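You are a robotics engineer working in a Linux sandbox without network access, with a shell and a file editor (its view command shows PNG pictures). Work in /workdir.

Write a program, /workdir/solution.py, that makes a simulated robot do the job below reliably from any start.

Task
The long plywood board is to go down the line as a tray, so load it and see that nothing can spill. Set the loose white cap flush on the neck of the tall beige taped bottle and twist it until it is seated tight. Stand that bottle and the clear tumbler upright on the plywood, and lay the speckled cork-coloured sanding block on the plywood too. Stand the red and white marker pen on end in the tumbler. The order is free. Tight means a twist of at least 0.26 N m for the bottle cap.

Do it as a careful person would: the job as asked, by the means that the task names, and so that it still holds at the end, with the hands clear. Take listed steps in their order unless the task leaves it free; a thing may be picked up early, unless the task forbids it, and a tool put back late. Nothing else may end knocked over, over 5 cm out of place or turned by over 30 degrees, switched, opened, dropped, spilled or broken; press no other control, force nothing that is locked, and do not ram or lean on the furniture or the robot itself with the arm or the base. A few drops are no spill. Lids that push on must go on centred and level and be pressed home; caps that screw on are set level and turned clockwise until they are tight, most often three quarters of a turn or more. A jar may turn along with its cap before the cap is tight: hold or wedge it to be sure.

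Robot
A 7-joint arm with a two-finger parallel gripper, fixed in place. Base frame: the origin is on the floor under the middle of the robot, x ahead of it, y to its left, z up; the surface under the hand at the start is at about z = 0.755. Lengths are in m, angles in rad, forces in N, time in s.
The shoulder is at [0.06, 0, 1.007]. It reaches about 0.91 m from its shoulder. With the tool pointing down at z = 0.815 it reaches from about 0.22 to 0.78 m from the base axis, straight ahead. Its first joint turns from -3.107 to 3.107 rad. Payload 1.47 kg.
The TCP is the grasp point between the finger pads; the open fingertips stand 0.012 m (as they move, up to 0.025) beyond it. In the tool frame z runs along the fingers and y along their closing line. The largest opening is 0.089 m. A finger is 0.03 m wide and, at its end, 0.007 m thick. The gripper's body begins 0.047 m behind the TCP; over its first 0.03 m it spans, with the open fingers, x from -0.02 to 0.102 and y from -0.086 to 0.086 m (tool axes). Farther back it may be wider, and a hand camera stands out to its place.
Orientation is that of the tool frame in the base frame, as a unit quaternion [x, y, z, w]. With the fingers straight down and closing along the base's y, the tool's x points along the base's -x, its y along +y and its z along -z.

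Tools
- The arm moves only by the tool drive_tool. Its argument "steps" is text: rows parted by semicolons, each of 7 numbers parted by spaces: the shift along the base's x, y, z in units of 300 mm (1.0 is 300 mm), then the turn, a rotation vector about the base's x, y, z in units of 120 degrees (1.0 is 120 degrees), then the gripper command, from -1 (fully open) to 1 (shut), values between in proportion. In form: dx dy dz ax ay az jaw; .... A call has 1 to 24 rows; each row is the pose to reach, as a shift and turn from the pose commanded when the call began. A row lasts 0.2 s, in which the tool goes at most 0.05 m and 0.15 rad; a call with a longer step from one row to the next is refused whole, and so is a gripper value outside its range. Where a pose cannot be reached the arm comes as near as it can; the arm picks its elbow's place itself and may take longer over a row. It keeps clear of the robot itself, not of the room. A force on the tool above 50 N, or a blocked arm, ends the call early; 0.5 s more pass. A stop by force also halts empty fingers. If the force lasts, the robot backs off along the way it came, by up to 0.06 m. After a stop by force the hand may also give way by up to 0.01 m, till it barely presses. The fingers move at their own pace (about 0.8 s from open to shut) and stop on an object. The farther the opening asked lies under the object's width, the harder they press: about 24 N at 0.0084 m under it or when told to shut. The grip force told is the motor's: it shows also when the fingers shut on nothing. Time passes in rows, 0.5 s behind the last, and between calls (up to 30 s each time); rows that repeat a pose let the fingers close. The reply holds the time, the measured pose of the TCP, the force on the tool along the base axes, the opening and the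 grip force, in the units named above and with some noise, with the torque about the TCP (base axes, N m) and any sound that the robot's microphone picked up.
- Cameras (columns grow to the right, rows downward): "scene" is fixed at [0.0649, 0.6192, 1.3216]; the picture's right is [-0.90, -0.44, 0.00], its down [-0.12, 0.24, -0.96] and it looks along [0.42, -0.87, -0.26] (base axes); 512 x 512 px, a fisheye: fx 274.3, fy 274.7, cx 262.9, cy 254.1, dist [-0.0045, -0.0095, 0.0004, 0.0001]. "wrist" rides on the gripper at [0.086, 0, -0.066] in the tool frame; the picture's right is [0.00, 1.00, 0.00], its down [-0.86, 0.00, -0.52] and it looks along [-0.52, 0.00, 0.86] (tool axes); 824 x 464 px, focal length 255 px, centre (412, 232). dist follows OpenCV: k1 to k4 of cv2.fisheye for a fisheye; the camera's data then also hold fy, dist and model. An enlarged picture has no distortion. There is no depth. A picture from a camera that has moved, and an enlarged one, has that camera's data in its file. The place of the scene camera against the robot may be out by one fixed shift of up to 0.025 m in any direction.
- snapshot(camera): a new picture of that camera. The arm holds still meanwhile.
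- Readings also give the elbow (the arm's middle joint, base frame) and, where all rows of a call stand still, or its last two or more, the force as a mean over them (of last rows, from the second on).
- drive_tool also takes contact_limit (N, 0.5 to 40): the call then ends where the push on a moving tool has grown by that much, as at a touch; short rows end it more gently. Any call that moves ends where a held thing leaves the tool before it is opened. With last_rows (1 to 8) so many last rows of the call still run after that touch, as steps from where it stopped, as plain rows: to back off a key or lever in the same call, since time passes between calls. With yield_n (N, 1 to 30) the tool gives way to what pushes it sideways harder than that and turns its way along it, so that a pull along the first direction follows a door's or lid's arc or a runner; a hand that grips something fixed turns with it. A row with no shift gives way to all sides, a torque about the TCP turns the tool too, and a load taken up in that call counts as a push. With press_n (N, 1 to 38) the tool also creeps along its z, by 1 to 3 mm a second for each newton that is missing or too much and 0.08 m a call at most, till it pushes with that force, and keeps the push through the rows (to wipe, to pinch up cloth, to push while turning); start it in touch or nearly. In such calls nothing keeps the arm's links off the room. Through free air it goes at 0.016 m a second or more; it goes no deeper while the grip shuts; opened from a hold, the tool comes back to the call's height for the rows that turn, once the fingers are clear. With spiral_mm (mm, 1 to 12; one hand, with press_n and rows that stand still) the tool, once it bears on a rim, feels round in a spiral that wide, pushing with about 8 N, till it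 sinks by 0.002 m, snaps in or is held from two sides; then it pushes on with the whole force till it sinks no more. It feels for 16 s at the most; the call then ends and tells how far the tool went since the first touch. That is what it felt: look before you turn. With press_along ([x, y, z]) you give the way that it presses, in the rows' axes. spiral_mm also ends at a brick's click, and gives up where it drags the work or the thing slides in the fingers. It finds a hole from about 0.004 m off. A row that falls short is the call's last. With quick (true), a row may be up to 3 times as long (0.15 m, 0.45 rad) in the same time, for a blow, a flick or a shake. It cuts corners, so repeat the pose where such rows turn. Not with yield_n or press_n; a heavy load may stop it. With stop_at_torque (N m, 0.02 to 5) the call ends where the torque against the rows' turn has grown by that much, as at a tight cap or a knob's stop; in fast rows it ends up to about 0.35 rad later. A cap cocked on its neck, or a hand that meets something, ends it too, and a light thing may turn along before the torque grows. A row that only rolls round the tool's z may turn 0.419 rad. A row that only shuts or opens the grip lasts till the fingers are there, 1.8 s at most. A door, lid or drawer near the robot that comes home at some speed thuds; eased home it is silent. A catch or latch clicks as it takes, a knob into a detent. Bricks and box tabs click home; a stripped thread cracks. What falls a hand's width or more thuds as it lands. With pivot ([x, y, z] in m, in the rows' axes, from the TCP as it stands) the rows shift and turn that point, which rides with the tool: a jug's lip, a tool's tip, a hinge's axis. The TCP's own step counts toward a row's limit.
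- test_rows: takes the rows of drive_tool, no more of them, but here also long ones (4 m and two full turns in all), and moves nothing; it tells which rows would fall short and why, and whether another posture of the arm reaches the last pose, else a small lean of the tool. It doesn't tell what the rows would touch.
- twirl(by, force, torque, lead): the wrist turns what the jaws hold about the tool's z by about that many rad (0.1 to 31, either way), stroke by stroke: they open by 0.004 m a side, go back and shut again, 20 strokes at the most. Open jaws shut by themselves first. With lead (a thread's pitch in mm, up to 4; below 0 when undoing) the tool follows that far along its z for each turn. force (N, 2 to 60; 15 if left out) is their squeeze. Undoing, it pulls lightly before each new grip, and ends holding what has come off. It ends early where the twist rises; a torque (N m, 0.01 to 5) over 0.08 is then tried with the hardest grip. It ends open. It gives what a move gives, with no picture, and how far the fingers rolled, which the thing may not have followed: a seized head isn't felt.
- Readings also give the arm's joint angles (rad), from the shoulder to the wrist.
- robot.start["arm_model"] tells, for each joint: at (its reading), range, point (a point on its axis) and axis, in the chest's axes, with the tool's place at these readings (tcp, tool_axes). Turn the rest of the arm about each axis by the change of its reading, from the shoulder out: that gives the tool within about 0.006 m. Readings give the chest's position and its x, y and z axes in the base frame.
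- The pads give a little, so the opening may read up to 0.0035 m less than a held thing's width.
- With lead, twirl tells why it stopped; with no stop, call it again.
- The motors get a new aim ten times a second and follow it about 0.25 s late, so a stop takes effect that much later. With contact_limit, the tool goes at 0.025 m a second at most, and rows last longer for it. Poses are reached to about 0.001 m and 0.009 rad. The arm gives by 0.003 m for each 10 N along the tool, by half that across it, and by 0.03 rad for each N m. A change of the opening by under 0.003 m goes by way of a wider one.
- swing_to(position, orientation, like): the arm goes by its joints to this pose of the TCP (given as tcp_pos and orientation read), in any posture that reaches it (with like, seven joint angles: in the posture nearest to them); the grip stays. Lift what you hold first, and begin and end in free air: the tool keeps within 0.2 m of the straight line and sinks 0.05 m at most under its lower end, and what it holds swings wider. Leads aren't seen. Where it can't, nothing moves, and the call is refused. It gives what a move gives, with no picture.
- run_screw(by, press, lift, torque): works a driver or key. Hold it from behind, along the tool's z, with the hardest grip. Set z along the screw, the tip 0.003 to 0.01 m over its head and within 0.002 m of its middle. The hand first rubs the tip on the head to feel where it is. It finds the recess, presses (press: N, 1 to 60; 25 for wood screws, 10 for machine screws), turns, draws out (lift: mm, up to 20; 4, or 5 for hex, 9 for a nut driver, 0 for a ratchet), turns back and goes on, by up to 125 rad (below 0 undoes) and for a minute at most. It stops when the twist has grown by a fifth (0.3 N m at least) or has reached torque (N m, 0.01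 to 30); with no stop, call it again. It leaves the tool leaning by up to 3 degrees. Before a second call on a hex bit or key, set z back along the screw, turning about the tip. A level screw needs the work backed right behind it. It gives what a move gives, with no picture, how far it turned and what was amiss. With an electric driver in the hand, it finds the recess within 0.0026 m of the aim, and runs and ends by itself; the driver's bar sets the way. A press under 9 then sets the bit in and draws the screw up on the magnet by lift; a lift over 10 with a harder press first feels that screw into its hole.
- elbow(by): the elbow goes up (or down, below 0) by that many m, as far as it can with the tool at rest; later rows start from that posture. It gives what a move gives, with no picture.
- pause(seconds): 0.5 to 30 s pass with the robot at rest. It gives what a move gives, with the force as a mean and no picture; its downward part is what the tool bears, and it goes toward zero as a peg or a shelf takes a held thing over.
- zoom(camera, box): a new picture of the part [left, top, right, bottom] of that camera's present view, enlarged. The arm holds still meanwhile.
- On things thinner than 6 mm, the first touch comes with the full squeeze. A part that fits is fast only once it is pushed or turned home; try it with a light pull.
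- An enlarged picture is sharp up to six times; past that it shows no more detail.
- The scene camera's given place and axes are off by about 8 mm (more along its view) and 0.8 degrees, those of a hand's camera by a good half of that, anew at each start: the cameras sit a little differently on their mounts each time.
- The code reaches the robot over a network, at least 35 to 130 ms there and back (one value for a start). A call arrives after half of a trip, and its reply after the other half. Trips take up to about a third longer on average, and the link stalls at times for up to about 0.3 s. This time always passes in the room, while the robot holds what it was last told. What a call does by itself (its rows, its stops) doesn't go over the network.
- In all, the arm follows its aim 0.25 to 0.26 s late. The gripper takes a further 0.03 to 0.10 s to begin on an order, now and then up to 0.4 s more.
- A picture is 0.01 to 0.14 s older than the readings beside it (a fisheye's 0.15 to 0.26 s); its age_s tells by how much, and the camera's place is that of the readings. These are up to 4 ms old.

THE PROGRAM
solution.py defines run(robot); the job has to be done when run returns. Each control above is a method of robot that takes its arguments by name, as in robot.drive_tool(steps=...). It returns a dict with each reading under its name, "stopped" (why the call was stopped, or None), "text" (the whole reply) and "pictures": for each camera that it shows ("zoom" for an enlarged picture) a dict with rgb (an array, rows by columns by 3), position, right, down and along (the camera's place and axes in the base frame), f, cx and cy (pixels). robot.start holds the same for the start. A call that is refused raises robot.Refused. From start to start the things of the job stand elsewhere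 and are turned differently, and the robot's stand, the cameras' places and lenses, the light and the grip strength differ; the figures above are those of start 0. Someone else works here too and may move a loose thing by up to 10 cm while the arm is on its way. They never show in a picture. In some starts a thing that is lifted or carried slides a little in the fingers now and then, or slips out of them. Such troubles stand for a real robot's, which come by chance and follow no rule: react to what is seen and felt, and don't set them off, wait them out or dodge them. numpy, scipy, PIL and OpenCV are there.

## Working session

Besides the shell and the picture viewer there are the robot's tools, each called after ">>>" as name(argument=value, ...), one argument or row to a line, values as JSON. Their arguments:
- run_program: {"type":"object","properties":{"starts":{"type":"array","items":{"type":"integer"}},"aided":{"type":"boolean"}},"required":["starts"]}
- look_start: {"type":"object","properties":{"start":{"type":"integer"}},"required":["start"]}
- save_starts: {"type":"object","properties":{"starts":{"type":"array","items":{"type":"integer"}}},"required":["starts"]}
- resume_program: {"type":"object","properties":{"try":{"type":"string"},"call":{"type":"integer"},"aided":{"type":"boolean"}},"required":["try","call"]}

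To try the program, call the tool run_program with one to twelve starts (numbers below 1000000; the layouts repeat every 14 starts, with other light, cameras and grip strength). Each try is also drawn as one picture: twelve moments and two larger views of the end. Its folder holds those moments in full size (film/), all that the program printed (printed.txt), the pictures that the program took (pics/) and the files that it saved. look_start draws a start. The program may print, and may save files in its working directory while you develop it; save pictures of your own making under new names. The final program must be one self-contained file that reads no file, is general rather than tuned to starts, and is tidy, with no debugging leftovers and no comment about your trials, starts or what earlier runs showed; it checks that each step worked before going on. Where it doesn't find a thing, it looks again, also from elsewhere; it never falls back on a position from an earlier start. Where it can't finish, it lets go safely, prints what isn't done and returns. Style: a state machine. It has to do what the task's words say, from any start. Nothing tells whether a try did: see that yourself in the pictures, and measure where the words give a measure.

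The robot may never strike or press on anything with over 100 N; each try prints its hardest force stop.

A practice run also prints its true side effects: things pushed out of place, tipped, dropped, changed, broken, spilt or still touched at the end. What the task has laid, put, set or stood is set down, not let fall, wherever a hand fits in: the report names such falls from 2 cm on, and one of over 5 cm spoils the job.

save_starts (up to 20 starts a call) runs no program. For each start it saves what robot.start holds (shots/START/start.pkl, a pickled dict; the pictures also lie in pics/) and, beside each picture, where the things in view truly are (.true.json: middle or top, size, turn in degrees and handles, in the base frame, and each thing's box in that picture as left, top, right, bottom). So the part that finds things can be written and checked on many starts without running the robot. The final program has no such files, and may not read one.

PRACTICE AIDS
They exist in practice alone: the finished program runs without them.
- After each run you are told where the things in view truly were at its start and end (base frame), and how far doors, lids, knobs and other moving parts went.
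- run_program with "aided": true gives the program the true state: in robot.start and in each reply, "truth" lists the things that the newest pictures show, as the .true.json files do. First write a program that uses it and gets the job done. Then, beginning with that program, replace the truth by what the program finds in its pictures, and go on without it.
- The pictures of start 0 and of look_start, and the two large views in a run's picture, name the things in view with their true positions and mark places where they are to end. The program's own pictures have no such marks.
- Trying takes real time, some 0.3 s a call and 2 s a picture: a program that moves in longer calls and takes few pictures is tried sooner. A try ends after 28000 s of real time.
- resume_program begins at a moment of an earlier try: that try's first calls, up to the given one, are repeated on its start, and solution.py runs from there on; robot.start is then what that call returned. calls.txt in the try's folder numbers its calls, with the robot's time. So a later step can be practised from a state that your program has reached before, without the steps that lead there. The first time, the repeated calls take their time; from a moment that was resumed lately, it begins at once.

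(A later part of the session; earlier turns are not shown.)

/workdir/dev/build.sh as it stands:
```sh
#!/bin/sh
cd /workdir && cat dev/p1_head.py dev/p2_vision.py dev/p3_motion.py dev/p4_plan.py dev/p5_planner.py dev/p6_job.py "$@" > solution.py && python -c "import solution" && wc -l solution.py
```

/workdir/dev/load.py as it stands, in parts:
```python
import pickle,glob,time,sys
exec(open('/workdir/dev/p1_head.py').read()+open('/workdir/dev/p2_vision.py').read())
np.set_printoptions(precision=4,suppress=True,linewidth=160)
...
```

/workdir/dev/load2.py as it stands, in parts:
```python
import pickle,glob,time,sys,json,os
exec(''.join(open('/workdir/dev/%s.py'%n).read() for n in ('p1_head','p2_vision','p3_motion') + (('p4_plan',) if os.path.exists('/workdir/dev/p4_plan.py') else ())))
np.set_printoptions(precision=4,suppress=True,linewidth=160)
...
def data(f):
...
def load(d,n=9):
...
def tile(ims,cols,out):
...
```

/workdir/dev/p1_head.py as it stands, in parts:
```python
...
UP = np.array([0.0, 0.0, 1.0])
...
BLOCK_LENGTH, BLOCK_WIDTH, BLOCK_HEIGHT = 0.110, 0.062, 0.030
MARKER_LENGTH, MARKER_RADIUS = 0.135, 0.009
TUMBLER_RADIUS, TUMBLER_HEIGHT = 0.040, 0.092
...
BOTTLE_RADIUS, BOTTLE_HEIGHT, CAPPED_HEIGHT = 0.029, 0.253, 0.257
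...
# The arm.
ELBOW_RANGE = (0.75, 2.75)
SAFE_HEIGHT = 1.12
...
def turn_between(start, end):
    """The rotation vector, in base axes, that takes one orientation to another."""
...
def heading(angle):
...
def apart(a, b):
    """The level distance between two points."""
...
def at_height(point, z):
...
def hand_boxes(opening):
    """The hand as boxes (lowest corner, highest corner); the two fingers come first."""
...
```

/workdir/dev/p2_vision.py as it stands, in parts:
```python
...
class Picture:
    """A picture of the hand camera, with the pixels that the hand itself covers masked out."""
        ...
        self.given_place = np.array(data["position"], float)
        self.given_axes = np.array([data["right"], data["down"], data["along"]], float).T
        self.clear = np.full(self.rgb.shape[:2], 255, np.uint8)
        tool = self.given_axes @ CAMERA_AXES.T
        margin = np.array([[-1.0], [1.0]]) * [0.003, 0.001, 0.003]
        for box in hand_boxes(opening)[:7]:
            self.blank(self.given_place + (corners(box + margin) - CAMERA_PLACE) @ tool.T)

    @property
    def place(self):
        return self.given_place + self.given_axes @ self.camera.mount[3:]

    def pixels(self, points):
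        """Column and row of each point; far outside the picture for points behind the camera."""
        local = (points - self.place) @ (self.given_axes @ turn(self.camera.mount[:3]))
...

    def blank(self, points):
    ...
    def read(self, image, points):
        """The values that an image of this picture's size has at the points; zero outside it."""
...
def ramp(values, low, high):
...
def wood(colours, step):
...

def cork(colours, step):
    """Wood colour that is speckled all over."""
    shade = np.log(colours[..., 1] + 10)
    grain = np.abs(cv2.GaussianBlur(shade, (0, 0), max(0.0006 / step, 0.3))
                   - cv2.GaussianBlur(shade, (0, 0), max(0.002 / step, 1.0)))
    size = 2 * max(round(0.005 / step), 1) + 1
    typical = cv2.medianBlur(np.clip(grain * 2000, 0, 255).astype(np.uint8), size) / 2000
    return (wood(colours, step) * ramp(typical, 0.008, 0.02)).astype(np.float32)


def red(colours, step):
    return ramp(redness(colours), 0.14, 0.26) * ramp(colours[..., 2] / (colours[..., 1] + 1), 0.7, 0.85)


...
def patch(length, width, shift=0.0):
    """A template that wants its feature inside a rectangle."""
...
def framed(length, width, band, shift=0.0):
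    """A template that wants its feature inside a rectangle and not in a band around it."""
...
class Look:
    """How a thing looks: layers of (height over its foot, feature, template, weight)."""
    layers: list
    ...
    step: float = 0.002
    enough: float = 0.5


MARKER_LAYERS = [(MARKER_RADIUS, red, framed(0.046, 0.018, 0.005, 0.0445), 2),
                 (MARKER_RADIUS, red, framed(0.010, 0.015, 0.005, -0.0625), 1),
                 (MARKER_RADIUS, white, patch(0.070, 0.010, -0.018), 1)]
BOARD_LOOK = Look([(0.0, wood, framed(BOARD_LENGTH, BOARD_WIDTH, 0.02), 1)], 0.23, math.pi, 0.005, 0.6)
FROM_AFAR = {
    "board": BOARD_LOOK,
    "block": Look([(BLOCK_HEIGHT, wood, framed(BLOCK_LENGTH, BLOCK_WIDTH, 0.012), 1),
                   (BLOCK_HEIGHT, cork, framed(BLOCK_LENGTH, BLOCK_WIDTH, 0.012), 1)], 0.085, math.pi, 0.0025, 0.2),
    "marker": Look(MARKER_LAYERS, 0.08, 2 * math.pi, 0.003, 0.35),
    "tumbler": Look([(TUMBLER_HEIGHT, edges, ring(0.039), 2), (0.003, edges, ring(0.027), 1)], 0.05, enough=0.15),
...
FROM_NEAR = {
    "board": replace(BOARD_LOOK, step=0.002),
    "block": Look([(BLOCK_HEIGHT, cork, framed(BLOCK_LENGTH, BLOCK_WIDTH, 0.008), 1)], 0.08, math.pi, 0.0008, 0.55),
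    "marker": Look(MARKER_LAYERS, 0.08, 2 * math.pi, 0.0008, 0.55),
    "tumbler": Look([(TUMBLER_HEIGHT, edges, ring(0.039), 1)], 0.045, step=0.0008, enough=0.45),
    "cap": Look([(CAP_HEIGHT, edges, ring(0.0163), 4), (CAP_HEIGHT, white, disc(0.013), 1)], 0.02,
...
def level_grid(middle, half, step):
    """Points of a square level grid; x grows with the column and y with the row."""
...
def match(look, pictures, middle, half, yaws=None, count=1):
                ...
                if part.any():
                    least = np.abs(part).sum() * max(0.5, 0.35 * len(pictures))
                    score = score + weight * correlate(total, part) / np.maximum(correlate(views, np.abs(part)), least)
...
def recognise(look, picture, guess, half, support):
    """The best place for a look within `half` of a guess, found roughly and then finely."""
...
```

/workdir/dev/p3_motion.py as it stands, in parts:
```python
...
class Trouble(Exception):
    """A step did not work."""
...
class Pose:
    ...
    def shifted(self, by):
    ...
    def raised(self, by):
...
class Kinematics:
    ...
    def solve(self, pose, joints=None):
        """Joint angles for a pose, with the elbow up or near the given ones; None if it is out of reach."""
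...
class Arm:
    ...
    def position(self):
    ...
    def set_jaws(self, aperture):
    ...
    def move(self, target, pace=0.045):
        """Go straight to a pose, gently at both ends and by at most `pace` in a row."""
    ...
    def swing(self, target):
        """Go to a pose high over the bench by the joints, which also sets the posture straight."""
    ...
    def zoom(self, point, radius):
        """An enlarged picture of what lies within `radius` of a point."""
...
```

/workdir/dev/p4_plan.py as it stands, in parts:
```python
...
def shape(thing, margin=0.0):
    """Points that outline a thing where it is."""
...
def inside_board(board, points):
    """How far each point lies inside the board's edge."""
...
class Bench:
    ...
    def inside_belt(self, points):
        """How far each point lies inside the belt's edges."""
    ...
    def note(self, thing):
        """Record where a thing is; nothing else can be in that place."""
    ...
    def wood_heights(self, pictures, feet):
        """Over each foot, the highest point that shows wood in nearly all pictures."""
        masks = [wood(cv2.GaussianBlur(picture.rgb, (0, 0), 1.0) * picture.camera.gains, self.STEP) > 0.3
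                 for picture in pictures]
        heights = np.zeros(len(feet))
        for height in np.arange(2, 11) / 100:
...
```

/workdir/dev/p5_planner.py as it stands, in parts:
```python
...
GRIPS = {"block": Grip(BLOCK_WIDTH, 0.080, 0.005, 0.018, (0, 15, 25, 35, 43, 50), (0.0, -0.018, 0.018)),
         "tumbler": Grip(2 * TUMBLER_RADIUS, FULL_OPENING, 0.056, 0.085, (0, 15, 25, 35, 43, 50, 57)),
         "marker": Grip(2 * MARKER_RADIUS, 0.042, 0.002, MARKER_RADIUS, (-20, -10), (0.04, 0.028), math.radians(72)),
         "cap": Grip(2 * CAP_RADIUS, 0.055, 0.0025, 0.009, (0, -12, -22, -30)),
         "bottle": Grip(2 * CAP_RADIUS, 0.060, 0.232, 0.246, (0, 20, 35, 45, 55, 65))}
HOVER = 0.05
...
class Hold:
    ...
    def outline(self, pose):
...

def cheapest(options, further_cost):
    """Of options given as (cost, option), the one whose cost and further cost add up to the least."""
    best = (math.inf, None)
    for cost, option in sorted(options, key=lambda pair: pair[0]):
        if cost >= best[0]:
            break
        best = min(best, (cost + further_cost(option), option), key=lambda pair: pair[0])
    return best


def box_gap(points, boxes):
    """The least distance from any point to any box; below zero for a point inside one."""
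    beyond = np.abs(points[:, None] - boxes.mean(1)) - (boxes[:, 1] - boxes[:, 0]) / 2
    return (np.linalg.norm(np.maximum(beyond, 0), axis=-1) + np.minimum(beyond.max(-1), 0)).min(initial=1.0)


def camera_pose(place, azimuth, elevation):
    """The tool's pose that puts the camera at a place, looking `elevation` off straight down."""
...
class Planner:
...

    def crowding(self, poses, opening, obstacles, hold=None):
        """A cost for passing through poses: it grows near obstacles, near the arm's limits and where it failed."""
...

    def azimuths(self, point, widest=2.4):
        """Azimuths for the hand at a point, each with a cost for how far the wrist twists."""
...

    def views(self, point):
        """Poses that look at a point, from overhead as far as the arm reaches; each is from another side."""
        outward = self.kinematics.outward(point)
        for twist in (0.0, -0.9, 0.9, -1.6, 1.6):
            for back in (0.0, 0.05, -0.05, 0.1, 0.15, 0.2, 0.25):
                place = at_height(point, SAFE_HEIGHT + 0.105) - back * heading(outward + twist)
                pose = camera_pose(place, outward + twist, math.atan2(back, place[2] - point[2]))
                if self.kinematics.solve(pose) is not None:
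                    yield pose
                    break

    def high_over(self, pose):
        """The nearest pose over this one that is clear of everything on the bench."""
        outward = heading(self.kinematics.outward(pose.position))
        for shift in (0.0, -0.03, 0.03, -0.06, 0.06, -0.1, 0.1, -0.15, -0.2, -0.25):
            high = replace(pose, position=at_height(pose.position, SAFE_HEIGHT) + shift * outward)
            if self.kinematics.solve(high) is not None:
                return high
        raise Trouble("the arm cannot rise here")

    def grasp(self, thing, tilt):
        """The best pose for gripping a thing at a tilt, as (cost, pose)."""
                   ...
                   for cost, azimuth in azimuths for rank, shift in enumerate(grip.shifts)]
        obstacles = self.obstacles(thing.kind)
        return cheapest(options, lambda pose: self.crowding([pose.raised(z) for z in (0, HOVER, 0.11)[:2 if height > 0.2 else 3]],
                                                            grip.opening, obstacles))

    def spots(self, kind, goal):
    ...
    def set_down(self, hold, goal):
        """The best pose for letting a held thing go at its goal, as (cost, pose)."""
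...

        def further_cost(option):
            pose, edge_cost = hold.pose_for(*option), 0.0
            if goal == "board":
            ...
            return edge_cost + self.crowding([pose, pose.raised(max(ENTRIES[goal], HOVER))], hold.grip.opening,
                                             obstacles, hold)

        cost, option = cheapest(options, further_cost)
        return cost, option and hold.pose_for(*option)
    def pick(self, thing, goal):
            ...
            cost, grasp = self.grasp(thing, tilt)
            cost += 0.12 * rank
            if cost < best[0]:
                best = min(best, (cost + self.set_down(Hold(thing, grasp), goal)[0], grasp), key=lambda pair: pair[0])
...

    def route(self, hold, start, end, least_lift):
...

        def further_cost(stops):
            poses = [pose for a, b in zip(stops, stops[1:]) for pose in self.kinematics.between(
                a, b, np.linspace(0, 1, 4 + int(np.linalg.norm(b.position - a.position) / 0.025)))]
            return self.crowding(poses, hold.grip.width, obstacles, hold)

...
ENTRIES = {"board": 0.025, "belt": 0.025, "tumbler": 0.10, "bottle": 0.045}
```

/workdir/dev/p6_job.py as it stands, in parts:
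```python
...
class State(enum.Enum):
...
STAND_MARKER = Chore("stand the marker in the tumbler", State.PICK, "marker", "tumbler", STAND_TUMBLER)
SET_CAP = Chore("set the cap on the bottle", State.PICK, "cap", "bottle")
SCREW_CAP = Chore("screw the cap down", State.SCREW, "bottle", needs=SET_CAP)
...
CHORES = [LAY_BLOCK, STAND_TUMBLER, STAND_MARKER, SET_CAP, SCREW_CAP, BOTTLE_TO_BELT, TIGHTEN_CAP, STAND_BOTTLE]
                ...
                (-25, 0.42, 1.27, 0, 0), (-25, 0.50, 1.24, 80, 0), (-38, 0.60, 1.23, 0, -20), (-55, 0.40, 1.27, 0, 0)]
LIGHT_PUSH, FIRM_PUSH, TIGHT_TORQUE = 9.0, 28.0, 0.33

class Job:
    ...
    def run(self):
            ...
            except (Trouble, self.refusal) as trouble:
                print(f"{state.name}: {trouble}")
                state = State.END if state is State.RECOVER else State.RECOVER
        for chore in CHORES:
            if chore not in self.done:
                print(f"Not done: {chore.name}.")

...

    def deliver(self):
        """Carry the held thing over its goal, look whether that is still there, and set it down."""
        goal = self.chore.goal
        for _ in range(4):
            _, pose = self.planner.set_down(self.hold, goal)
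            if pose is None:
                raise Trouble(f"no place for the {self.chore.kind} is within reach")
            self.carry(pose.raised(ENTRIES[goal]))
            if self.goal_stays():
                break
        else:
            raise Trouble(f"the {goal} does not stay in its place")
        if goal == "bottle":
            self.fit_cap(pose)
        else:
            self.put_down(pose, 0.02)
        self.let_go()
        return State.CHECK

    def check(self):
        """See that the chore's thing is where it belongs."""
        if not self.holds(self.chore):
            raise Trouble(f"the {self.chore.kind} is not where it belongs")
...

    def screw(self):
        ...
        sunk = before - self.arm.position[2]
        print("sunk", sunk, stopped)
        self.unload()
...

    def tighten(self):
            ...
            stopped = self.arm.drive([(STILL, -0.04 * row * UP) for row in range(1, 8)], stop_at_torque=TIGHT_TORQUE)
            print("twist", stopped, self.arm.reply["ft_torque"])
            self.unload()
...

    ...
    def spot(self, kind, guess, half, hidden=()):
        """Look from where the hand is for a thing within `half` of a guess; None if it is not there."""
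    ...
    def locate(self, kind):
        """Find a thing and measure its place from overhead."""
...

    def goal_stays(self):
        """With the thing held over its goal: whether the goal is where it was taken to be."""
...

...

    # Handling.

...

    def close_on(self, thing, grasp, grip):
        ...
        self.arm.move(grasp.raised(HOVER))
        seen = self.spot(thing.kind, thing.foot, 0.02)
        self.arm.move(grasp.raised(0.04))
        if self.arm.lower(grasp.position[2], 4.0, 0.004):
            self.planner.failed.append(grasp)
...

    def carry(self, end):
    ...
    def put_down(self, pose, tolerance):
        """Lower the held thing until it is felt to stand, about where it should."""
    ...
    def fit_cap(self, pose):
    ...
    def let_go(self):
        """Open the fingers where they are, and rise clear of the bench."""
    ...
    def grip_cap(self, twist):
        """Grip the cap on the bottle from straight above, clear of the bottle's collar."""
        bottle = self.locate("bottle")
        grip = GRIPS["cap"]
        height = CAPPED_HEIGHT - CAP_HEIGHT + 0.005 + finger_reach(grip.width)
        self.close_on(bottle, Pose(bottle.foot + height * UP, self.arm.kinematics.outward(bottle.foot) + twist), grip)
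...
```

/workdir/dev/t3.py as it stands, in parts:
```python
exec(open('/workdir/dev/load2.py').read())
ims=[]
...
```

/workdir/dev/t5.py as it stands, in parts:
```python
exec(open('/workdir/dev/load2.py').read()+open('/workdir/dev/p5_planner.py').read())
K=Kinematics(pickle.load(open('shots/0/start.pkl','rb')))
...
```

View /tmp/o.png

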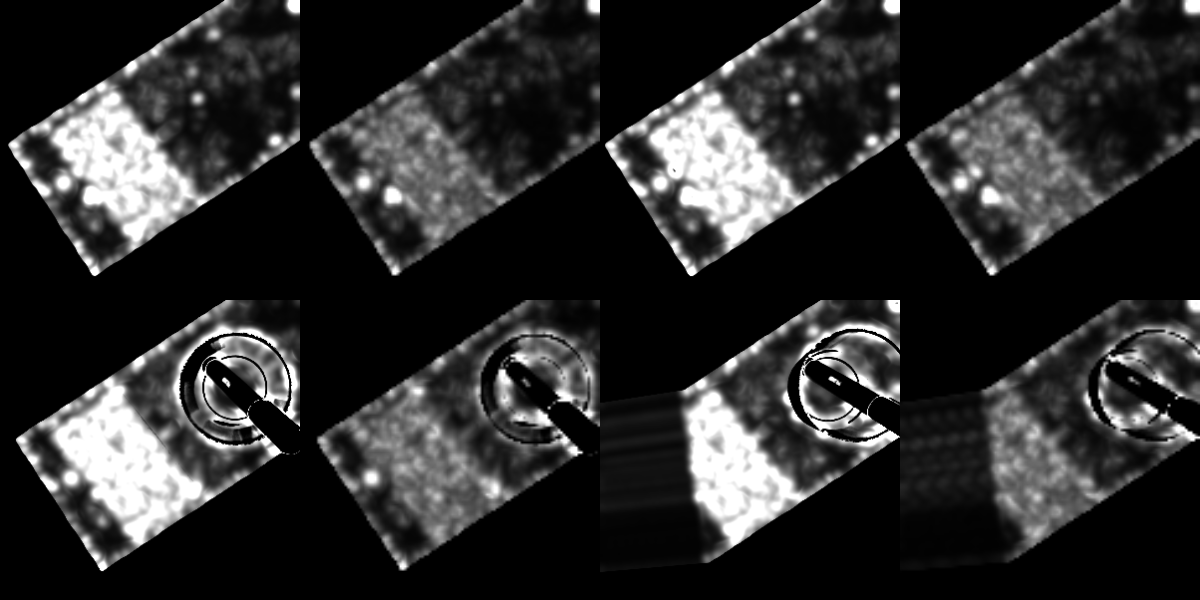

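```bash
cd /workdir && python - <<'EOF'
s=open('/workdir/dev/p2_vision.py').read()
i=s.index("def cork(");j=s.index("def red(")
s=s[:i]+'''def cork(colours, step):
    """Wood colour that is speckled: its shade varies in every direction, unlike at an edge."""
    down, across = np.gradient(cv2.GaussianBlur(np.log(colours[..., 1] + 10), (0, 0), max(0.0006 / step, 0.3)))
    xx, yy, xy = (cv2.GaussianBlur(part, (0, 0), 0.0025 / step) for part in (across ** 2, down ** 2, across * down))
    weakest = np.maximum((xx + yy) / 2 - np.hypot((xx - yy) / 2, xy), 0)
    return wood(colours, step) * ramp(np.sqrt(weakest), 0.014, 0.026)


'''+s[j:]
s=s.replace('''MARKER_LAYERS = [(MARKER_RADIUS, red, framed(0.046, 0.018, 0.005, 0.0445), 2),
                 (MARKER_RADIUS, red, framed(0.010, 0.015, 0.005, -0.0625), 1),
                 (MARKER_RADIUS, white, patch(0.070, 0.010, -0.018), 1)]
''','''def marker_layers(height):
    """The red cap, the red tail and the white barrel between them."""
    return [(height, red, framed(0.046, 0.018, 0.005, 0.0445), 2), (height, red, framed(0.010, 0.015, 0.005, -0.0625), 1),
            (height, white, patch(0.070, 0.010, -0.018), 1)]


''')
s=s.replace('Look(MARKER_LAYERS, 0.08, 2 * math.pi, 0.003, 0.35)','Look(marker_layers(MARKER_RADIUS), 0.08, 2 * math.pi, 0.003, 0.35)')
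s=s.replace('Look(MARKER_LAYERS, 0.08, 2 * math.pi, 0.0008, 0.55)','Look(marker_layers(0.015), 0.08, 2 * math.pi, 0.0008, 0.5)')
s=s.replace('framed(BLOCK_LENGTH, BLOCK_WIDTH, 0.008), 1)], 0.08, math.pi, 0.0008, 0.55)','framed(BLOCK_LENGTH, BLOCK_WIDTH, 0.012), 1)], 0.085, math.pi, 0.0008, 0.5)')
s=s.replace('''    enough: float = 0.5
''','''    enough: float = 0.5
    least_seen: float = 0.5
''').replace("max(0.5, 0.35 * len(pictures))","max(look.least_seen, 0.35 * (len(pictures) - 1))")
open('/workdir/dev/p2_vision.py','w').write(s)
EOF
cat > /tmp/dbg.py <<'EOF'
exec(open('/workdir/dev/load2.py').read()+open('/workdir/dev/p5_planner.py').read())
d='runs/014_start28';cam,ps,T=load(d);ims=[]
def t(f,k,g,z,w,half=.12,**kw):
    p=Picture(data(d+'/pics/%s_zoom.png'%f),cam,w);t0=time.time()
    r=recognise(replace(FROM_NEAR[k],**kw),p,np.array([*g,z]),half,lambda p:z);print(f,k,(1000*(r[0]-[*g,z])).round(1),round(math.degrees(r[1])),round(r[2],2),'%.1fs'%(time.time()-t0))
    im=p.rgb[...,::-1].copy();im[p.clear==0]//=2;im[p.clear==0,2]+=60;return im
for f in ('050','053','369'): t(f,'block',(.529,.583),.753,.0888)
for f,w in (('024',.0888),('029',.08),('033',.08)): t(f,'block',(.142,.501),.755,w)
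for f,w in (('345',.0888),('349',.042),('352',.042)): im=t(f,'marker',(.06,.612),.755,w)
ims.append(im)
for ls in (.5,.3,.15): im=t('360','tumbler',(.6185,.5205),.753,.0192,half=.02,least_seen=ls)
ims.append(im)
ims.append(t('306','tumbler',(.3476,.2396),.755,.0888))
ims.append(t('388','bottle',(.515,.113),.755,.0325,half=.02))
tile(ims,2,'/tmp/o.png')
EOF
python /tmp/dbg.py; python dev/t3.py 2>&1 | grep boa
```

```text
050 block [2.9 3.4 0. ] 52 0.69 0.8s
053 block [-40.  -18.5  -0. ] 147 0.46 0.8s
369 block [ 9.6 30.1  0. ] 143 0.48 0.7s
024 block [ 0.2 -0.3 -0. ] 143 0.98 0.7s
029 block [ 0.8 -0.8  0. ] 143 0.97 0.8s
033 block [ 1.1 -1.4  0. ] 143 0.95 0.7s
345 marker [ 0.5 -0.3  0. ] 95 0.88 2.1s
349 marker [ 0.9 -3.3  0. ] 95 0.82 2.1s
352 marker [ 1.4 -6.5 -0. ] 95 0.75 2.1s
360 tumbler [-13.5  14.8   0. ] 0 0.29 0.0s
360 tumbler [-13.1  14.3   0. ] 0 0.43 0.0s
360 tumbler [-13.   13.7   0. ] 0 0.43 0.0s
306 tumbler [ 1.8 -1.   0. ] 0 0.8 0.0s
388 bottle [-0.3 -0.4 -0. ] 0 0.83 0.1s
```

View /tmp/o.png

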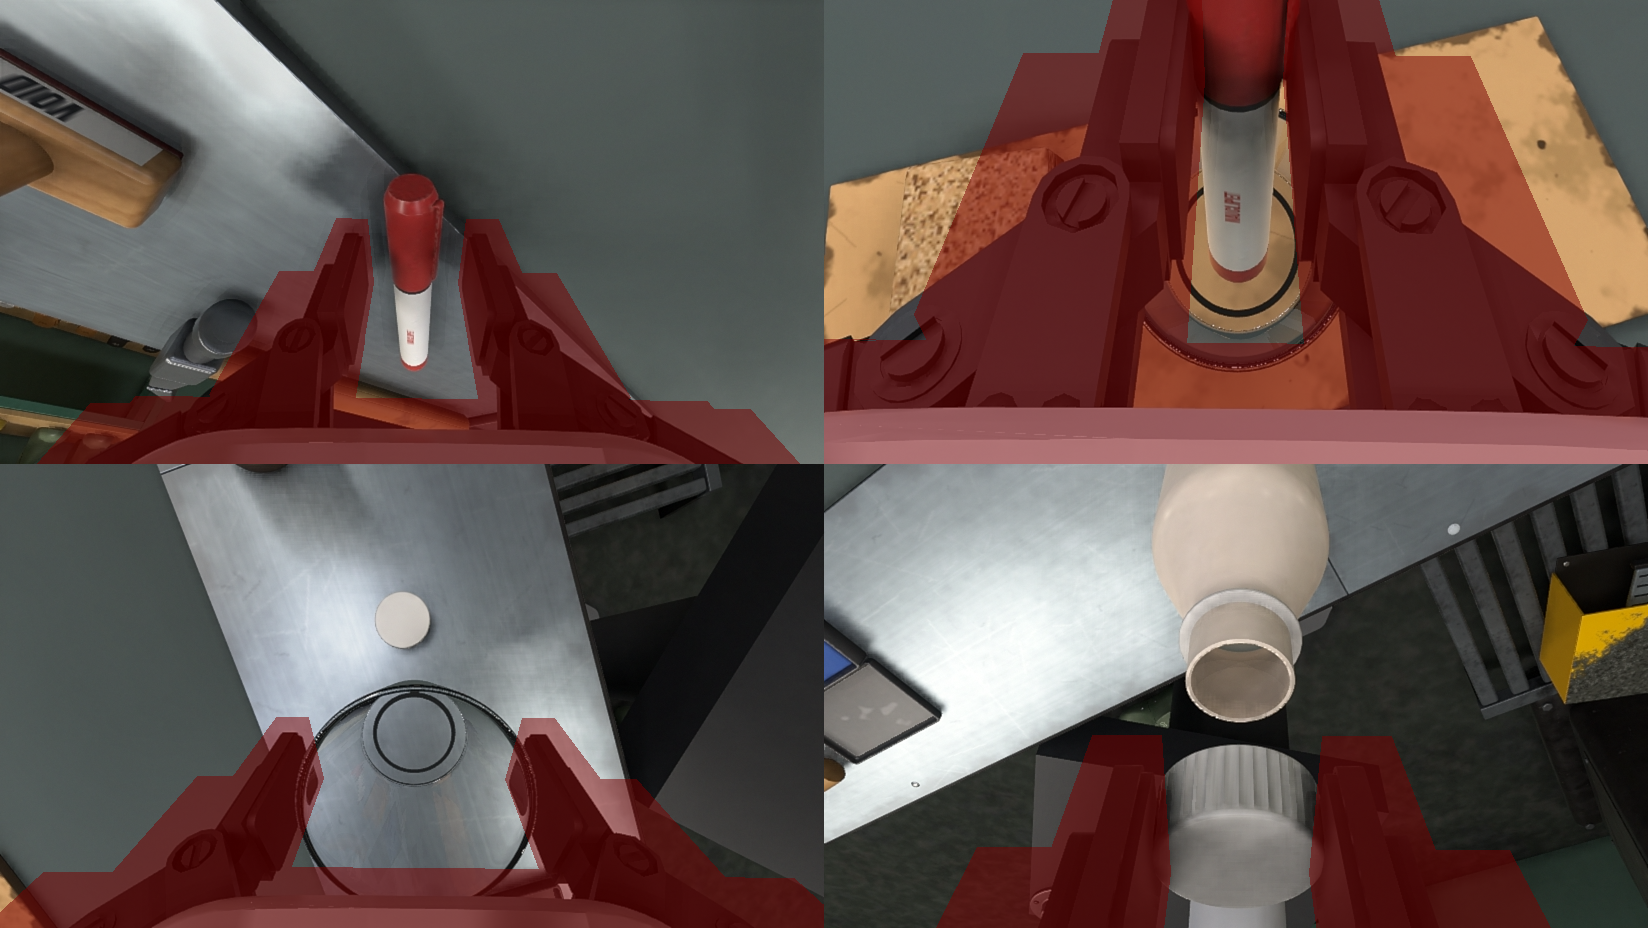

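```bash
cd /workdir && python - <<'EOF'
s=open('/workdir/dev/p2_vision.py').read()
s=s.replace('''    "block": Look([(BLOCK_HEIGHT, cork, framed(BLOCK_LENGTH, BLOCK_WIDTH, 0.012), 1)], 0.085, math.pi, 0.0008, 0.5),''','''    "block": Look(BLOCK_LAYERS, 0.085, math.pi, 0.0008, 0.66),''')
s=s.replace('''    "block": Look([(BLOCK_HEIGHT, wood, framed(BLOCK_LENGTH, BLOCK_WIDTH, 0.012), 1),
                   (BLOCK_HEIGHT, cork, framed(BLOCK_LENGTH, BLOCK_WIDTH, 0.012), 1)], 0.085, math.pi, 0.0025, 0.2),''','''    "block": Look(BLOCK_LAYERS, 0.085, math.pi, 0.0025, 0.4),''')
s=s.replace('''BOARD_LOOK = ''','''BLOCK_LAYERS = [(BLOCK_HEIGHT, cork, framed(BLOCK_LENGTH, BLOCK_WIDTH, 0.012), 1),
                (BLOCK_HEIGHT, cork, patch(BLOCK_LENGTH, BLOCK_WIDTH), 1)]
BOARD_LOOK = ''')
s=s.replace('''    least_seen: float = 0.5
''','').replace("max(look.least_seen, 0.35 * (len(pictures) - 1))","max(0.5, 0.35 * len(pictures))")
open('/workdir/dev/p2_vision.py','w').write(s)
EOF
sed -i 's/SURFACE/LEDGE_TOP/' dev/t3.py; sed -i "s/^for ls in.*//" /tmp/dbg.py; python /tmp/dbg.py | grep block; python dev/t3.py 2>&1 | grep boa
```

```text
050 block [2.4 3.  0. ] 52 0.84 1.1s
053 block [ 1.6  2.4 -0. ] 52 0.83 1.1s
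369 block [4.7 2.8 0. ] 54 0.81 1.1s
024 block [ 0.2 -0.3  0. ] 143 0.98 1.2s
029 block [ 0.8 -0.8  0. ] 143 0.96 1.2s
033 block [ 1.2 -1.5  0. ] 143 0.94 1.1s
16 | boa   3 0.92/0.54 | blo   2 0.84/0.56 | mar   3 0.73/0.40 | tum   1 0.58/0.18 | cap   1 0.74/0.46 | bot   2 0.96/0.79
18 | boa   1 0.94/0.56 | blo   2 0.80/0.49 | mar   2 0.78/0.44 | tum   1 0.65/0.19 | cap   1 0.87/0.53 | bot   1 0.93/0.77
21 | boa   1 0.92/0.53 | blo   4 0.87/0.46 | mar   4 0.76/0.65 | tum   2 0.43/0.26 | cap   2 0.91/0.48 | bot   3 0.82/0.70
22 | boa   2 0.93/0.55 | blo   3 0.90/0.53 | mar   2 0.76/0.44 | tum   2 0.55/0.19 | cap   1 0.87/0.55 | bot   1 0.96/0.79
24 | boa   3 0.97/0.57 | blo   5 0.63/0.45 | mar   4 0.74/0.39 | tum   3 0.52/0.24 | cap   2 0.86/0.46 | bot   2 0.87/0.74
26 | boa   4 0.91/0.54 | blo   2 0.71/0.39 | mar   4 0.80/0.51 | tum   1 0.42/0.24 | cap   2 0.93/0.50 | bot   2 0.87/0.74
```

```bash
cd /workdir && python - <<'EOF'
s=open('/workdir/dev/p5_planner.py').read()
i=s.index("def cheapest(");j=s.index("def box_gap(")
s=s[:i]+'''def cheapest(options, further_cost):
    """Of options given as (cost, option), the one that costs least with further_cost(option, budget) added."""
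    least, best = math.inf, None
    for cost, option in sorted(options, key=lambda pair: pair[0]):
        if cost >= least - 0.05:
            break
        cost += further_cost(option, least - cost)
        if cost < least:
            least, best = cost, option
    return least, best


'''+s[j:]
i=s.index("    def crowding(");j=s.index("    def azimuths(")
s=s[:i]+'''    def crowding(self, poses, opening, obstacles, budget, hold=None):
        """A cost for passing through poses: it grows near obstacles, near the arm's limits and where it failed."""
        cost = sum(np.linalg.norm(poses[0].position - failed.position) < 0.012
                   and np.linalg.norm(turn_between(poses[0].axes, failed.axes)) < 0.3 for failed in self.failed)
        boxes, joints = hand_boxes(opening), None
        for pose in poses:
            joints = self.kinematics.solve(pose, joints)
            if joints is None and pose is not poses[0]:
                joints = self.kinematics.solve(pose)
            if joints is None or cost > budget:
                return math.inf
            cost += max(0.0, 1.05 - joints[3], joints[3] - 2.6)
            links, axes = self.kinematics.links(joints), pose.axes
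            for tree, wanted, weight in obstacles:
                near = tree.data[tree.query_ball_point(pose.position - 0.08 * axes[:, 2], 0.16)]
                gap = min(box_gap((near - pose.position) @ axes, boxes), tree.query(links)[0].min() - 0.06)
                if hold:
                    gap = min(gap, tree.query(hold.outline(pose), distance_upper_bound=0.04)[0].min() - 0.004)
                cost += weight * max(1 - gap / wanted, 0) ** 2
        return cost

'''+s[j:]
i=s.index("    def views(");j=s.index("    def high_over(")
s=s[:i]+'''    def views(self, point):
        """Poses that look at a point: from as nearly overhead as the arm reaches, then from either side."""
        outward, backs = self.kinematics.outward(point), (0.0, 0.05, 0.1, 0.15, 0.2, 0.25)
        for twists, distances in (((0.0, -1.0, 1.0, -1.7, 1.7), backs), ((-0.8, -1.5, -2.2), backs[3:]),
                                  ((0.8, 1.5, 2.2), backs[3:])):
            for back, twist in itertools.product(distances, twists):
                place = at_height(point, SAFE_HEIGHT + 0.105) - back * heading(outward + twist)
                pose = camera_pose(place, outward + twist, math.atan2(back, place[2] - point[2]))
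                if self.kinematics.solve(pose) is not None:
                    yield pose
                    break

    def lookout(self, hold, entry):
        """A pose behind and beside an entry pose, from which the hand does not hide what is under that."""
        options = [(0.0, entry.shifted(aside * entry.axes[:, 1] - 0.1 * heading(entry.azimuth))) for aside in (-0.12, 0.12)]
        obstacles = self.obstacles(hold.thing.kind)
        _, pose = cheapest(options, lambda pose, budget: self.crowding([pose], hold.grip.width, obstacles, budget, hold))
        return pose or entry

'''+s[j:]
s=s.replace('''        obstacles = self.obstacles(thing.kind)
        return cheapest(options, lambda pose: self.crowding([pose.raised(z) for z in (0, HOVER, 0.11)[:2 if height > 0.2 else 3]],
                                                            grip.opening, obstacles))
''','''        obstacles = self.obstacles(thing.kind)
        return cheapest(options, lambda pose, budget: self.crowding([pose, pose.raised(HOVER)], grip.opening,
                                                                    obstacles, budget))
''')
s=s.replace("        def further_cost(option):\n","        def further_cost(option, budget):\n").replace("obstacles, hold)\n\n        cost, option","obstacles, budget, hold)\n\n        cost, option")
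s=s.replace("def further_cost(stops):","def further_cost(stops, budget):").replace("return self.crowding(poses, hold.grip.width, obstacles, hold)","return self.crowding(poses, hold.grip.width, obstacles, 2 * budget, hold) / 2")
s=s.replace("a, b, np.linspace(0, 1, 4 + int(np.linalg.norm(b.position - a.position) / 0.025)))]","a, b, np.linspace(0, 1, 3 + int(np.linalg.norm(b.position - a.position) / 0.025))[1:])]")
s=s.replace("            cost += 0.12 * rank\n","            cost += (0.3 if thing.kind == \"cap\" else 0.12) * rank\n")
open('/workdir/dev/p5_planner.py','w').write(s)

s=open('/workdir/dev/p1_head.py').read()
s=s.replace("ELBOW_RANGE = (0.75, 2.75)","ELBOW_RANGE = (0.75, 2.85)")
open('/workdir/dev/p1_head.py','w').write(s)

s=open('/workdir/dev/p2_vision.py').read()
s+='''

def marker_stands(pictures, tumbler):
    """Whether pictures from several sides agree on a red end over the tumbler's rim and a barrel inside it."""
    def agreed(features, radius, low, high):
        points = np.vstack([level_grid(tumbler.foot + z * UP, radius, 0.003).reshape(-1, 3)
                            for z in np.arange(low, high, 0.003)])
        return np.all([picture.read(sum(feature(picture.colours, 0) for feature in features) > 0.4, points)
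                       for picture in pictures], 0).sum()

    log("marker", agreed([red], 0.07, TUMBLER_HEIGHT + 0.02, MARKER_LENGTH + 0.015), agreed([red, white], 0.024, 0.025, 0.06))
    return (agreed([red], 0.07, TUMBLER_HEIGHT + 0.02, MARKER_LENGTH + 0.015) > 8
            and agreed([red, white], 0.024, 0.025, 0.06) > 30)
'''
s=s.replace('''    def pixels(self, points):''','''    @property
    def colours(self):
        return cv2.GaussianBlur(self.rgb, (0, 0), 1.0) * self.camera.gains

    def pixels(self, points):''')
open('/workdir/dev/p2_vision.py','w').write(s)
s=open('/workdir/dev/p4_plan.py').read()
s=s.replace('''        masks = [wood(cv2.GaussianBlur(picture.rgb, (0, 0), 1.0) * picture.camera.gains, self.STEP) > 0.3
                 for picture in pictures]
''','''        masks = [wood(picture.colours, self.STEP) > 0.3 for picture in pictures]
''')
open('/workdir/dev/p4_plan.py','w').write(s)

s=open('/workdir/dev/p6_job.py').read()
i=s.index("    def deliver(");j=s.index("    def check(")
s=s[:i]+'''    def deliver(self):
        """Carry the held thing to its goal, look whether that is still there, and set the thing down."""
        goal = self.chore.goal
        for _ in range(4):
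            _, pose = self.planner.set_down(self.hold, goal)
            if pose is None:
                raise Trouble(f"no place for the {self.chore.kind} is within reach")
            entry = pose.raised(ENTRIES[goal])
            self.carry(self.planner.lookout(self.hold, entry) if goal == "tumbler" else entry)
            if goal == "belt" or self.stays(goal):
                break
        else:
            raise Trouble(f"the {goal} does not stay in its place")
        if goal == "bottle":
            self.fit_cap(pose)
        else:
            self.carry(entry)
            self.put_down(pose, 0.02)
        self.let_go()
        return State.CHECK

'''+s[j:]
i=s.index("    def goal_stays(");j=s.index("    # Handling.")
s=s[:i]+'''    def stays(self, kind):
        """Whether a thing is still where it was taken to be; if it is seen elsewhere, that is noted."""
        known = self.bench.things[kind]
        hidden = [self.hold.outline(self.arm.pose)] if self.hold else []
        if kind == "board":
            hidden += [shape(thing) for thing in self.bench.things.values() if thing is not known]
        for half in (0.02, 0.12):
            thing = self.spot(kind, known.foot, half, hidden)
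            if thing and apart(thing.foot, known.foot) < LEEWAY[kind] and abs(math.sin(thing.yaw - known.yaw)) < 0.1:
                return True
        if thing is None:
            raise Trouble(f"the {kind} is no longer in sight")
        self.bench.note(thing)
        return False

    def holds(self, chore):
        """Whether the result of a chore is seen to be there."""
        if chore is STAND_MARKER:
            tumbler, pictures = self.bench.things["tumbler"], []
            for pose in self.planner.views(tumbler.foot):
                self.arm.swing(pose)
                pictures.append(self.arm.zoom(tumbler.foot + 0.07 * UP, 0.12))
                if any(marker_stands([other, pictures[-1]], tumbler) for other in pictures[:-1]):
                    return True
            return False
        if chore is SET_CAP:
            bottle = self.bench.things["bottle"]
            seated = apart(self.locate("bottle").foot, bottle.foot) < 0.004
            self.bench.note(bottle)
            return seated
        thing = self.locate(chore.kind)
        if chore.goal == "board":
            return inside_board(self.bench.things["board"], shape(thing)).min() > -0.004
        return self.bench.inside_belt(thing.foot) > BOTTLE_RADIUS

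'''+s[j:]
s=s.replace('''        seen = self.spot(thing.kind, thing.foot, 0.02)
        self.arm.move(grasp.raised(0.04))
''','''        if not self.stays(thing.kind):
            raise Trouble(f"the {thing.kind} has been moved")
''').replace('''        seen = self.spot(thing.kind, thing.foot, 0.02)
        self.arm.set_jaws(0.0)''','''        if not self.stays(thing.kind):
            raise Trouble(f"the {thing.kind} has been moved")
        self.arm.set_jaws(0.0)''')
s=s.replace('''        bottle = self.locate("bottle")
        grip = GRIPS["cap"]
''','''        bottle = self.bench.things["bottle"] if self.attempts[SCREW_CAP] == 1 and self.chore is SCREW_CAP else self.locate("bottle")
        grip = GRIPS["cap"]
''')
s=s.replace('''LIGHT_PUSH,''','''LEEWAY = {"board": 0.012, "block": 0.006, "marker": 0.012, "tumbler": 0.005, "cap": 0.003, "bottle": 0.004}
LIGHT_PUSH,''')
s=s.replace('print("   ','log("').replace('print(f"   ','log(f"').replace('print("sunk','log("sunk').replace('print("twist','log("twist')
s=s.replace('''        log("route", [(stop.position.round(3).tolist(), round(self.arm.kinematics.twist(stop), 1)) for stop in stops])''','''        log("route", [(stop.position.round(3).tolist(), round(float(self.arm.kinematics.twist(stop)), 1)) for stop in stops])''')
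s=s.replace('''        log(" ", self.arm.reply["joint angles"])''','''        log("q", self.arm.reply["joint angles"], self.arm.opening)''')
s=s.replace('''        for chore in CHORES:
            if chore not in self.done:
''','''        log("attempts", [self.attempts[c] for c in CHORES], "cpu", round(time.process_time()))
        for chore in CHORES:
            if chore not in self.done:
''')
open('/workdir/dev/p6_job.py','w').write(s)
EOF
cat > dev/log.py <<'EOF'


import time
np.set_printoptions(precision=4, suppress=True, linewidth=200)
_lines = []
_print = print
def log(*a):
    _lines.append('  ' + ' '.join(str(x) for x in a))
def print(*a):
    _lines.append(' '.join(str(x) for x in a)); _print(*a)
_run = run
def run(robot):
    try:
        _run(robot)
    finally:
        open('log.txt', 'w').write('\n'.join(_lines) + '\n')
EOF
echo 'log=print' >> dev/load2.py; grep -n 'print(' dev/p6_job.py; dev/build.sh dev/log.py; python dev/t5.py
```

```text
64:                print(f"{state.name}: {trouble}")
69:                print(f"Not done: {chore.name}.")
0.639004650462591 0.24684623250593024 0.07595806407240897
runs/013_start16 9627
  block    tilt  25 tw  1.2 c 0.30 | tw  0.0 c 0.17 r 0.79 loc [-0.11  0.  ] | lift 0.025 n3 | 1.5s 0.3s
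  tumbler  tilt  35 tw -0.4 c 0.25 | tw  0.0 c 0.00 r 0.81 loc [0. 0.] | lift 0.025 n3 | 2.9s 0.3s
  marker   tilt -20 tw -1.9 c 0.50 | tw  0.0 c 0.00 r 0.80 loc [-0.002 -0.01 ] | lift 0.025 n4 | 0.1s 2.6s
  cap      tilt -22 tw -2.0 c 0.60 | tw -1.2 c 0.33 r 0.56 loc [ 0.129 -0.318] | lift 0.289 n3 | 1.5s 0.4s
  bottle   tilt  20 tw  0.0 c 0.00 | tw -0.0 c 1.52 r 0.64 loc [ 0.146 -0.239] | lift 0.025 n3 | 0.4s 0.1s
  bottle   tilt  45 tw  0.0 c 0.00 | tw  0.0 c 0.07 r 0.84 loc [ 0.11 -0.  ] | lift 0.025 n3 | 7.4s 0.1s
runs/013_start18 13065
  block    tilt   0 tw  1.2 c 0.36 | tw -0.2 c 0.05 r 0.59 loc [ 0.11 -0.  ] | lift 0.025 n3 | 0.2s 0.2s
  tumbler  tilt   0 tw  0.0 c 0.00 | tw  0.0 c 0.00 r 0.62 loc [0. 0.] | lift 0.025 n4 | 1.3s 0.7s
  marker   tilt -10 tw  1.0 c 0.27 | tw  0.0 c 0.00 r 0.61 loc [ 0.004 -0.009] | lift 0.025 n4 | 0.1s 3.8s
  cap      tilt -22 tw  2.2 c 0.56 | tw  0.0 c 0.00 r 0.48 loc [ 0.448 -0.157] | lift 0.289 n3 | 1.2s 0.3s
  bottle   tilt   0 tw  0.0 c 0.00 | tw  0.0 c 1.51 r 0.56 loc [ 0.397 -0.042] | lift 0.025 n3 | 0.4s 0.1s
  bottle   tilt  20 tw  0.0 c 0.00 | tw  0.0 c 0.00 r 0.67 loc [-0.11 -0.  ] | lift 0.040 n4 | 11.9s 8.1s
runs/013_start21 15251
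  block    tilt  15 tw -1.9 c 0.62 | tw -0.2 c 0.11 r 0.68 loc [-0.11  0.  ] | lift 0.025 n3 | 0.7s 0.3s
  tumbler  tilt  35 tw -2.4 c 0.65 | tw  0.0 c 0.00 r 0.71 loc [0. 0.] | lift 0.065 n3 | 4.4s 2.0s
  marker   tilt -10 tw  0.2 c 0.27 | tw  0.0 c 0.00 r 0.70 loc [-0.003  0.01 ] | lift 0.025 n4 | 0.1s 2.4s
  cap      tilt -30 tw  2.2 c 3.05 | tw  0.0 c 0.00 r 0.40 loc [-0.47  0.36] | lift 0.289 n3 | 1.5s 0.5s
  bottle   tilt   0 tw  0.0 c 0.00 | tw  0.0 c 1.44 r 0.48 loc [-0.381  0.225] | lift 0.025 n3 | 2.1s 0.1s
  bottle   tilt  35 tw  0.0 c 0.00 | tw  0.0 c 0.00 r 0.75 loc [ 0.11 -0.  ] | lift 0.025 n4 | 2.2s 2.7s
runs/013_start22 13628
  block    tilt  35 tw  1.2 c 0.49 | tw  0.0 c 0.11 r 0.81 loc [0.11 0.  ] | lift 0.025 n3 | 1.6s 0.2s
  tumbler  tilt  43 tw -1.6 c 0.44 | tw  0.0 c 0.00 r 0.83 loc [0. 0.] | lift 0.025 n3 | 5.2s 0.6s
  marker   tilt -10 tw  1.0 c 0.40 | tw  0.0 c 0.00 r 0.82 loc [0.002 0.01 ] | lift 0.025 n4 | 0.1s 2.5s
  cap      tilt -12 tw  1.8 c 0.45 | tw  0.0 c 0.00 r 0.48 loc [-0.23   0.523] | lift 0.289 n3 | 0.9s 0.3s
  bottle   tilt   0 tw  0.0 c 0.00 | tw  0.0 c 1.42 r 0.56 loc [-0.261  0.433] | lift 0.025 n3 | 0.4s 0.1s
  bottle   tilt  55 tw  0.0 c 0.00 | tw  0.0 c 0.00 r 0.85 loc [-0.11  0.  ] | lift 0.025 n3 | 5.2s 0.2s
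runs/013_start24 11996
  block    tilt   0 tw  0.7 c 0.17 | tw -0.2 c 0.12 r 0.63 loc [ 0.11 -0.  ] | lift 0.025 n3 | 0.2s 0.2s
  tumbler  tilt   0 tw  0.0 c 0.00 | tw  0.0 c 0.00 r 0.66 loc [0. 0.] | lift 0.025 n4 | 0.3s 0.2s
  marker   tilt -20 tw -2.2 c 0.56 | tw  0.0 c 0.00 r 0.65 loc [ 0.003 -0.009] | lift 0.065 n4 | 0.0s 2.3s
  cap      tilt   0 tw  0.0 c 0.00 | tw  0.0 c 0.00 r 0.44 loc [ 0.476 -0.272] | lift 0.289 n3 | 0.1s 0.1s
  bottle   tilt   0 tw  0.0 c 0.00 | tw  0.0 c 1.85 r 0.60 loc [ 0.428 -0.063] | lift 0.025 n3 | 0.5s 0.1s
  bottle   tilt  20 tw  0.0 c 0.00 | tw  0.0 c 0.00 r 0.70 loc [-0.11  0.  ] | lift 0.025 n4 | 7.2s 7.2s
runs/013_start26 14889
  block    tilt   0 tw  1.2 c 0.44 | tw -0.2 c 0.09 r 0.65 loc [0.11 0.  ] | lift 0.025 n3 | 0.3s 0.2s
  tumbler  tilt  35 tw  2.4 c 0.73 | tw  0.0 c 0.00 r 0.68 loc [0. 0.] | lift 0.065 n4 | 4.5s 3.0s
  marker   tilt -10 tw  0.9 c 0.24 | tw  0.0 c 0.00 r 0.67 loc [ 0.003 -0.009] | lift 0.025 n4 | 0.1s 2.6s
  cap      tilt -12 tw  0.0 c 0.00 | tw  0.0 c 0.00 r 0.45 loc [ 0.495 -0.285] | lift 0.289 n3 | 0.2s 0.1s
  bottle   tilt   0 tw  0.0 c 0.00 | tw  0.0 c 1.46 r 0.50 loc [ 0.39  -0.175] | lift 0.025 n3 | 1.2s 0.1s
  bottle   tilt  20 tw  0.0 c 0.00 | tw  0.0 c 0.06 r 0.72 loc [-0.11 -0.  ] | lift 0.025 n4 | 3.9s 2.7sTraceback (most recent call last):
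  File "<string>", line 1, in <module>
    import solution
  File "/workdir/solution.py", line 1145
    stopped = self.arm.drive([(STILL, -0.22 * row * UP) for row in range(1, 13)], press_n=LEEWAY = {"board": 0.012, "block": 0.006, "marker": 0.012, "tumbler": 0.005, "cap": 0.003, "bottle": 0.004}
                                                                                                 ^
SyntaxError: invalid syntax
```

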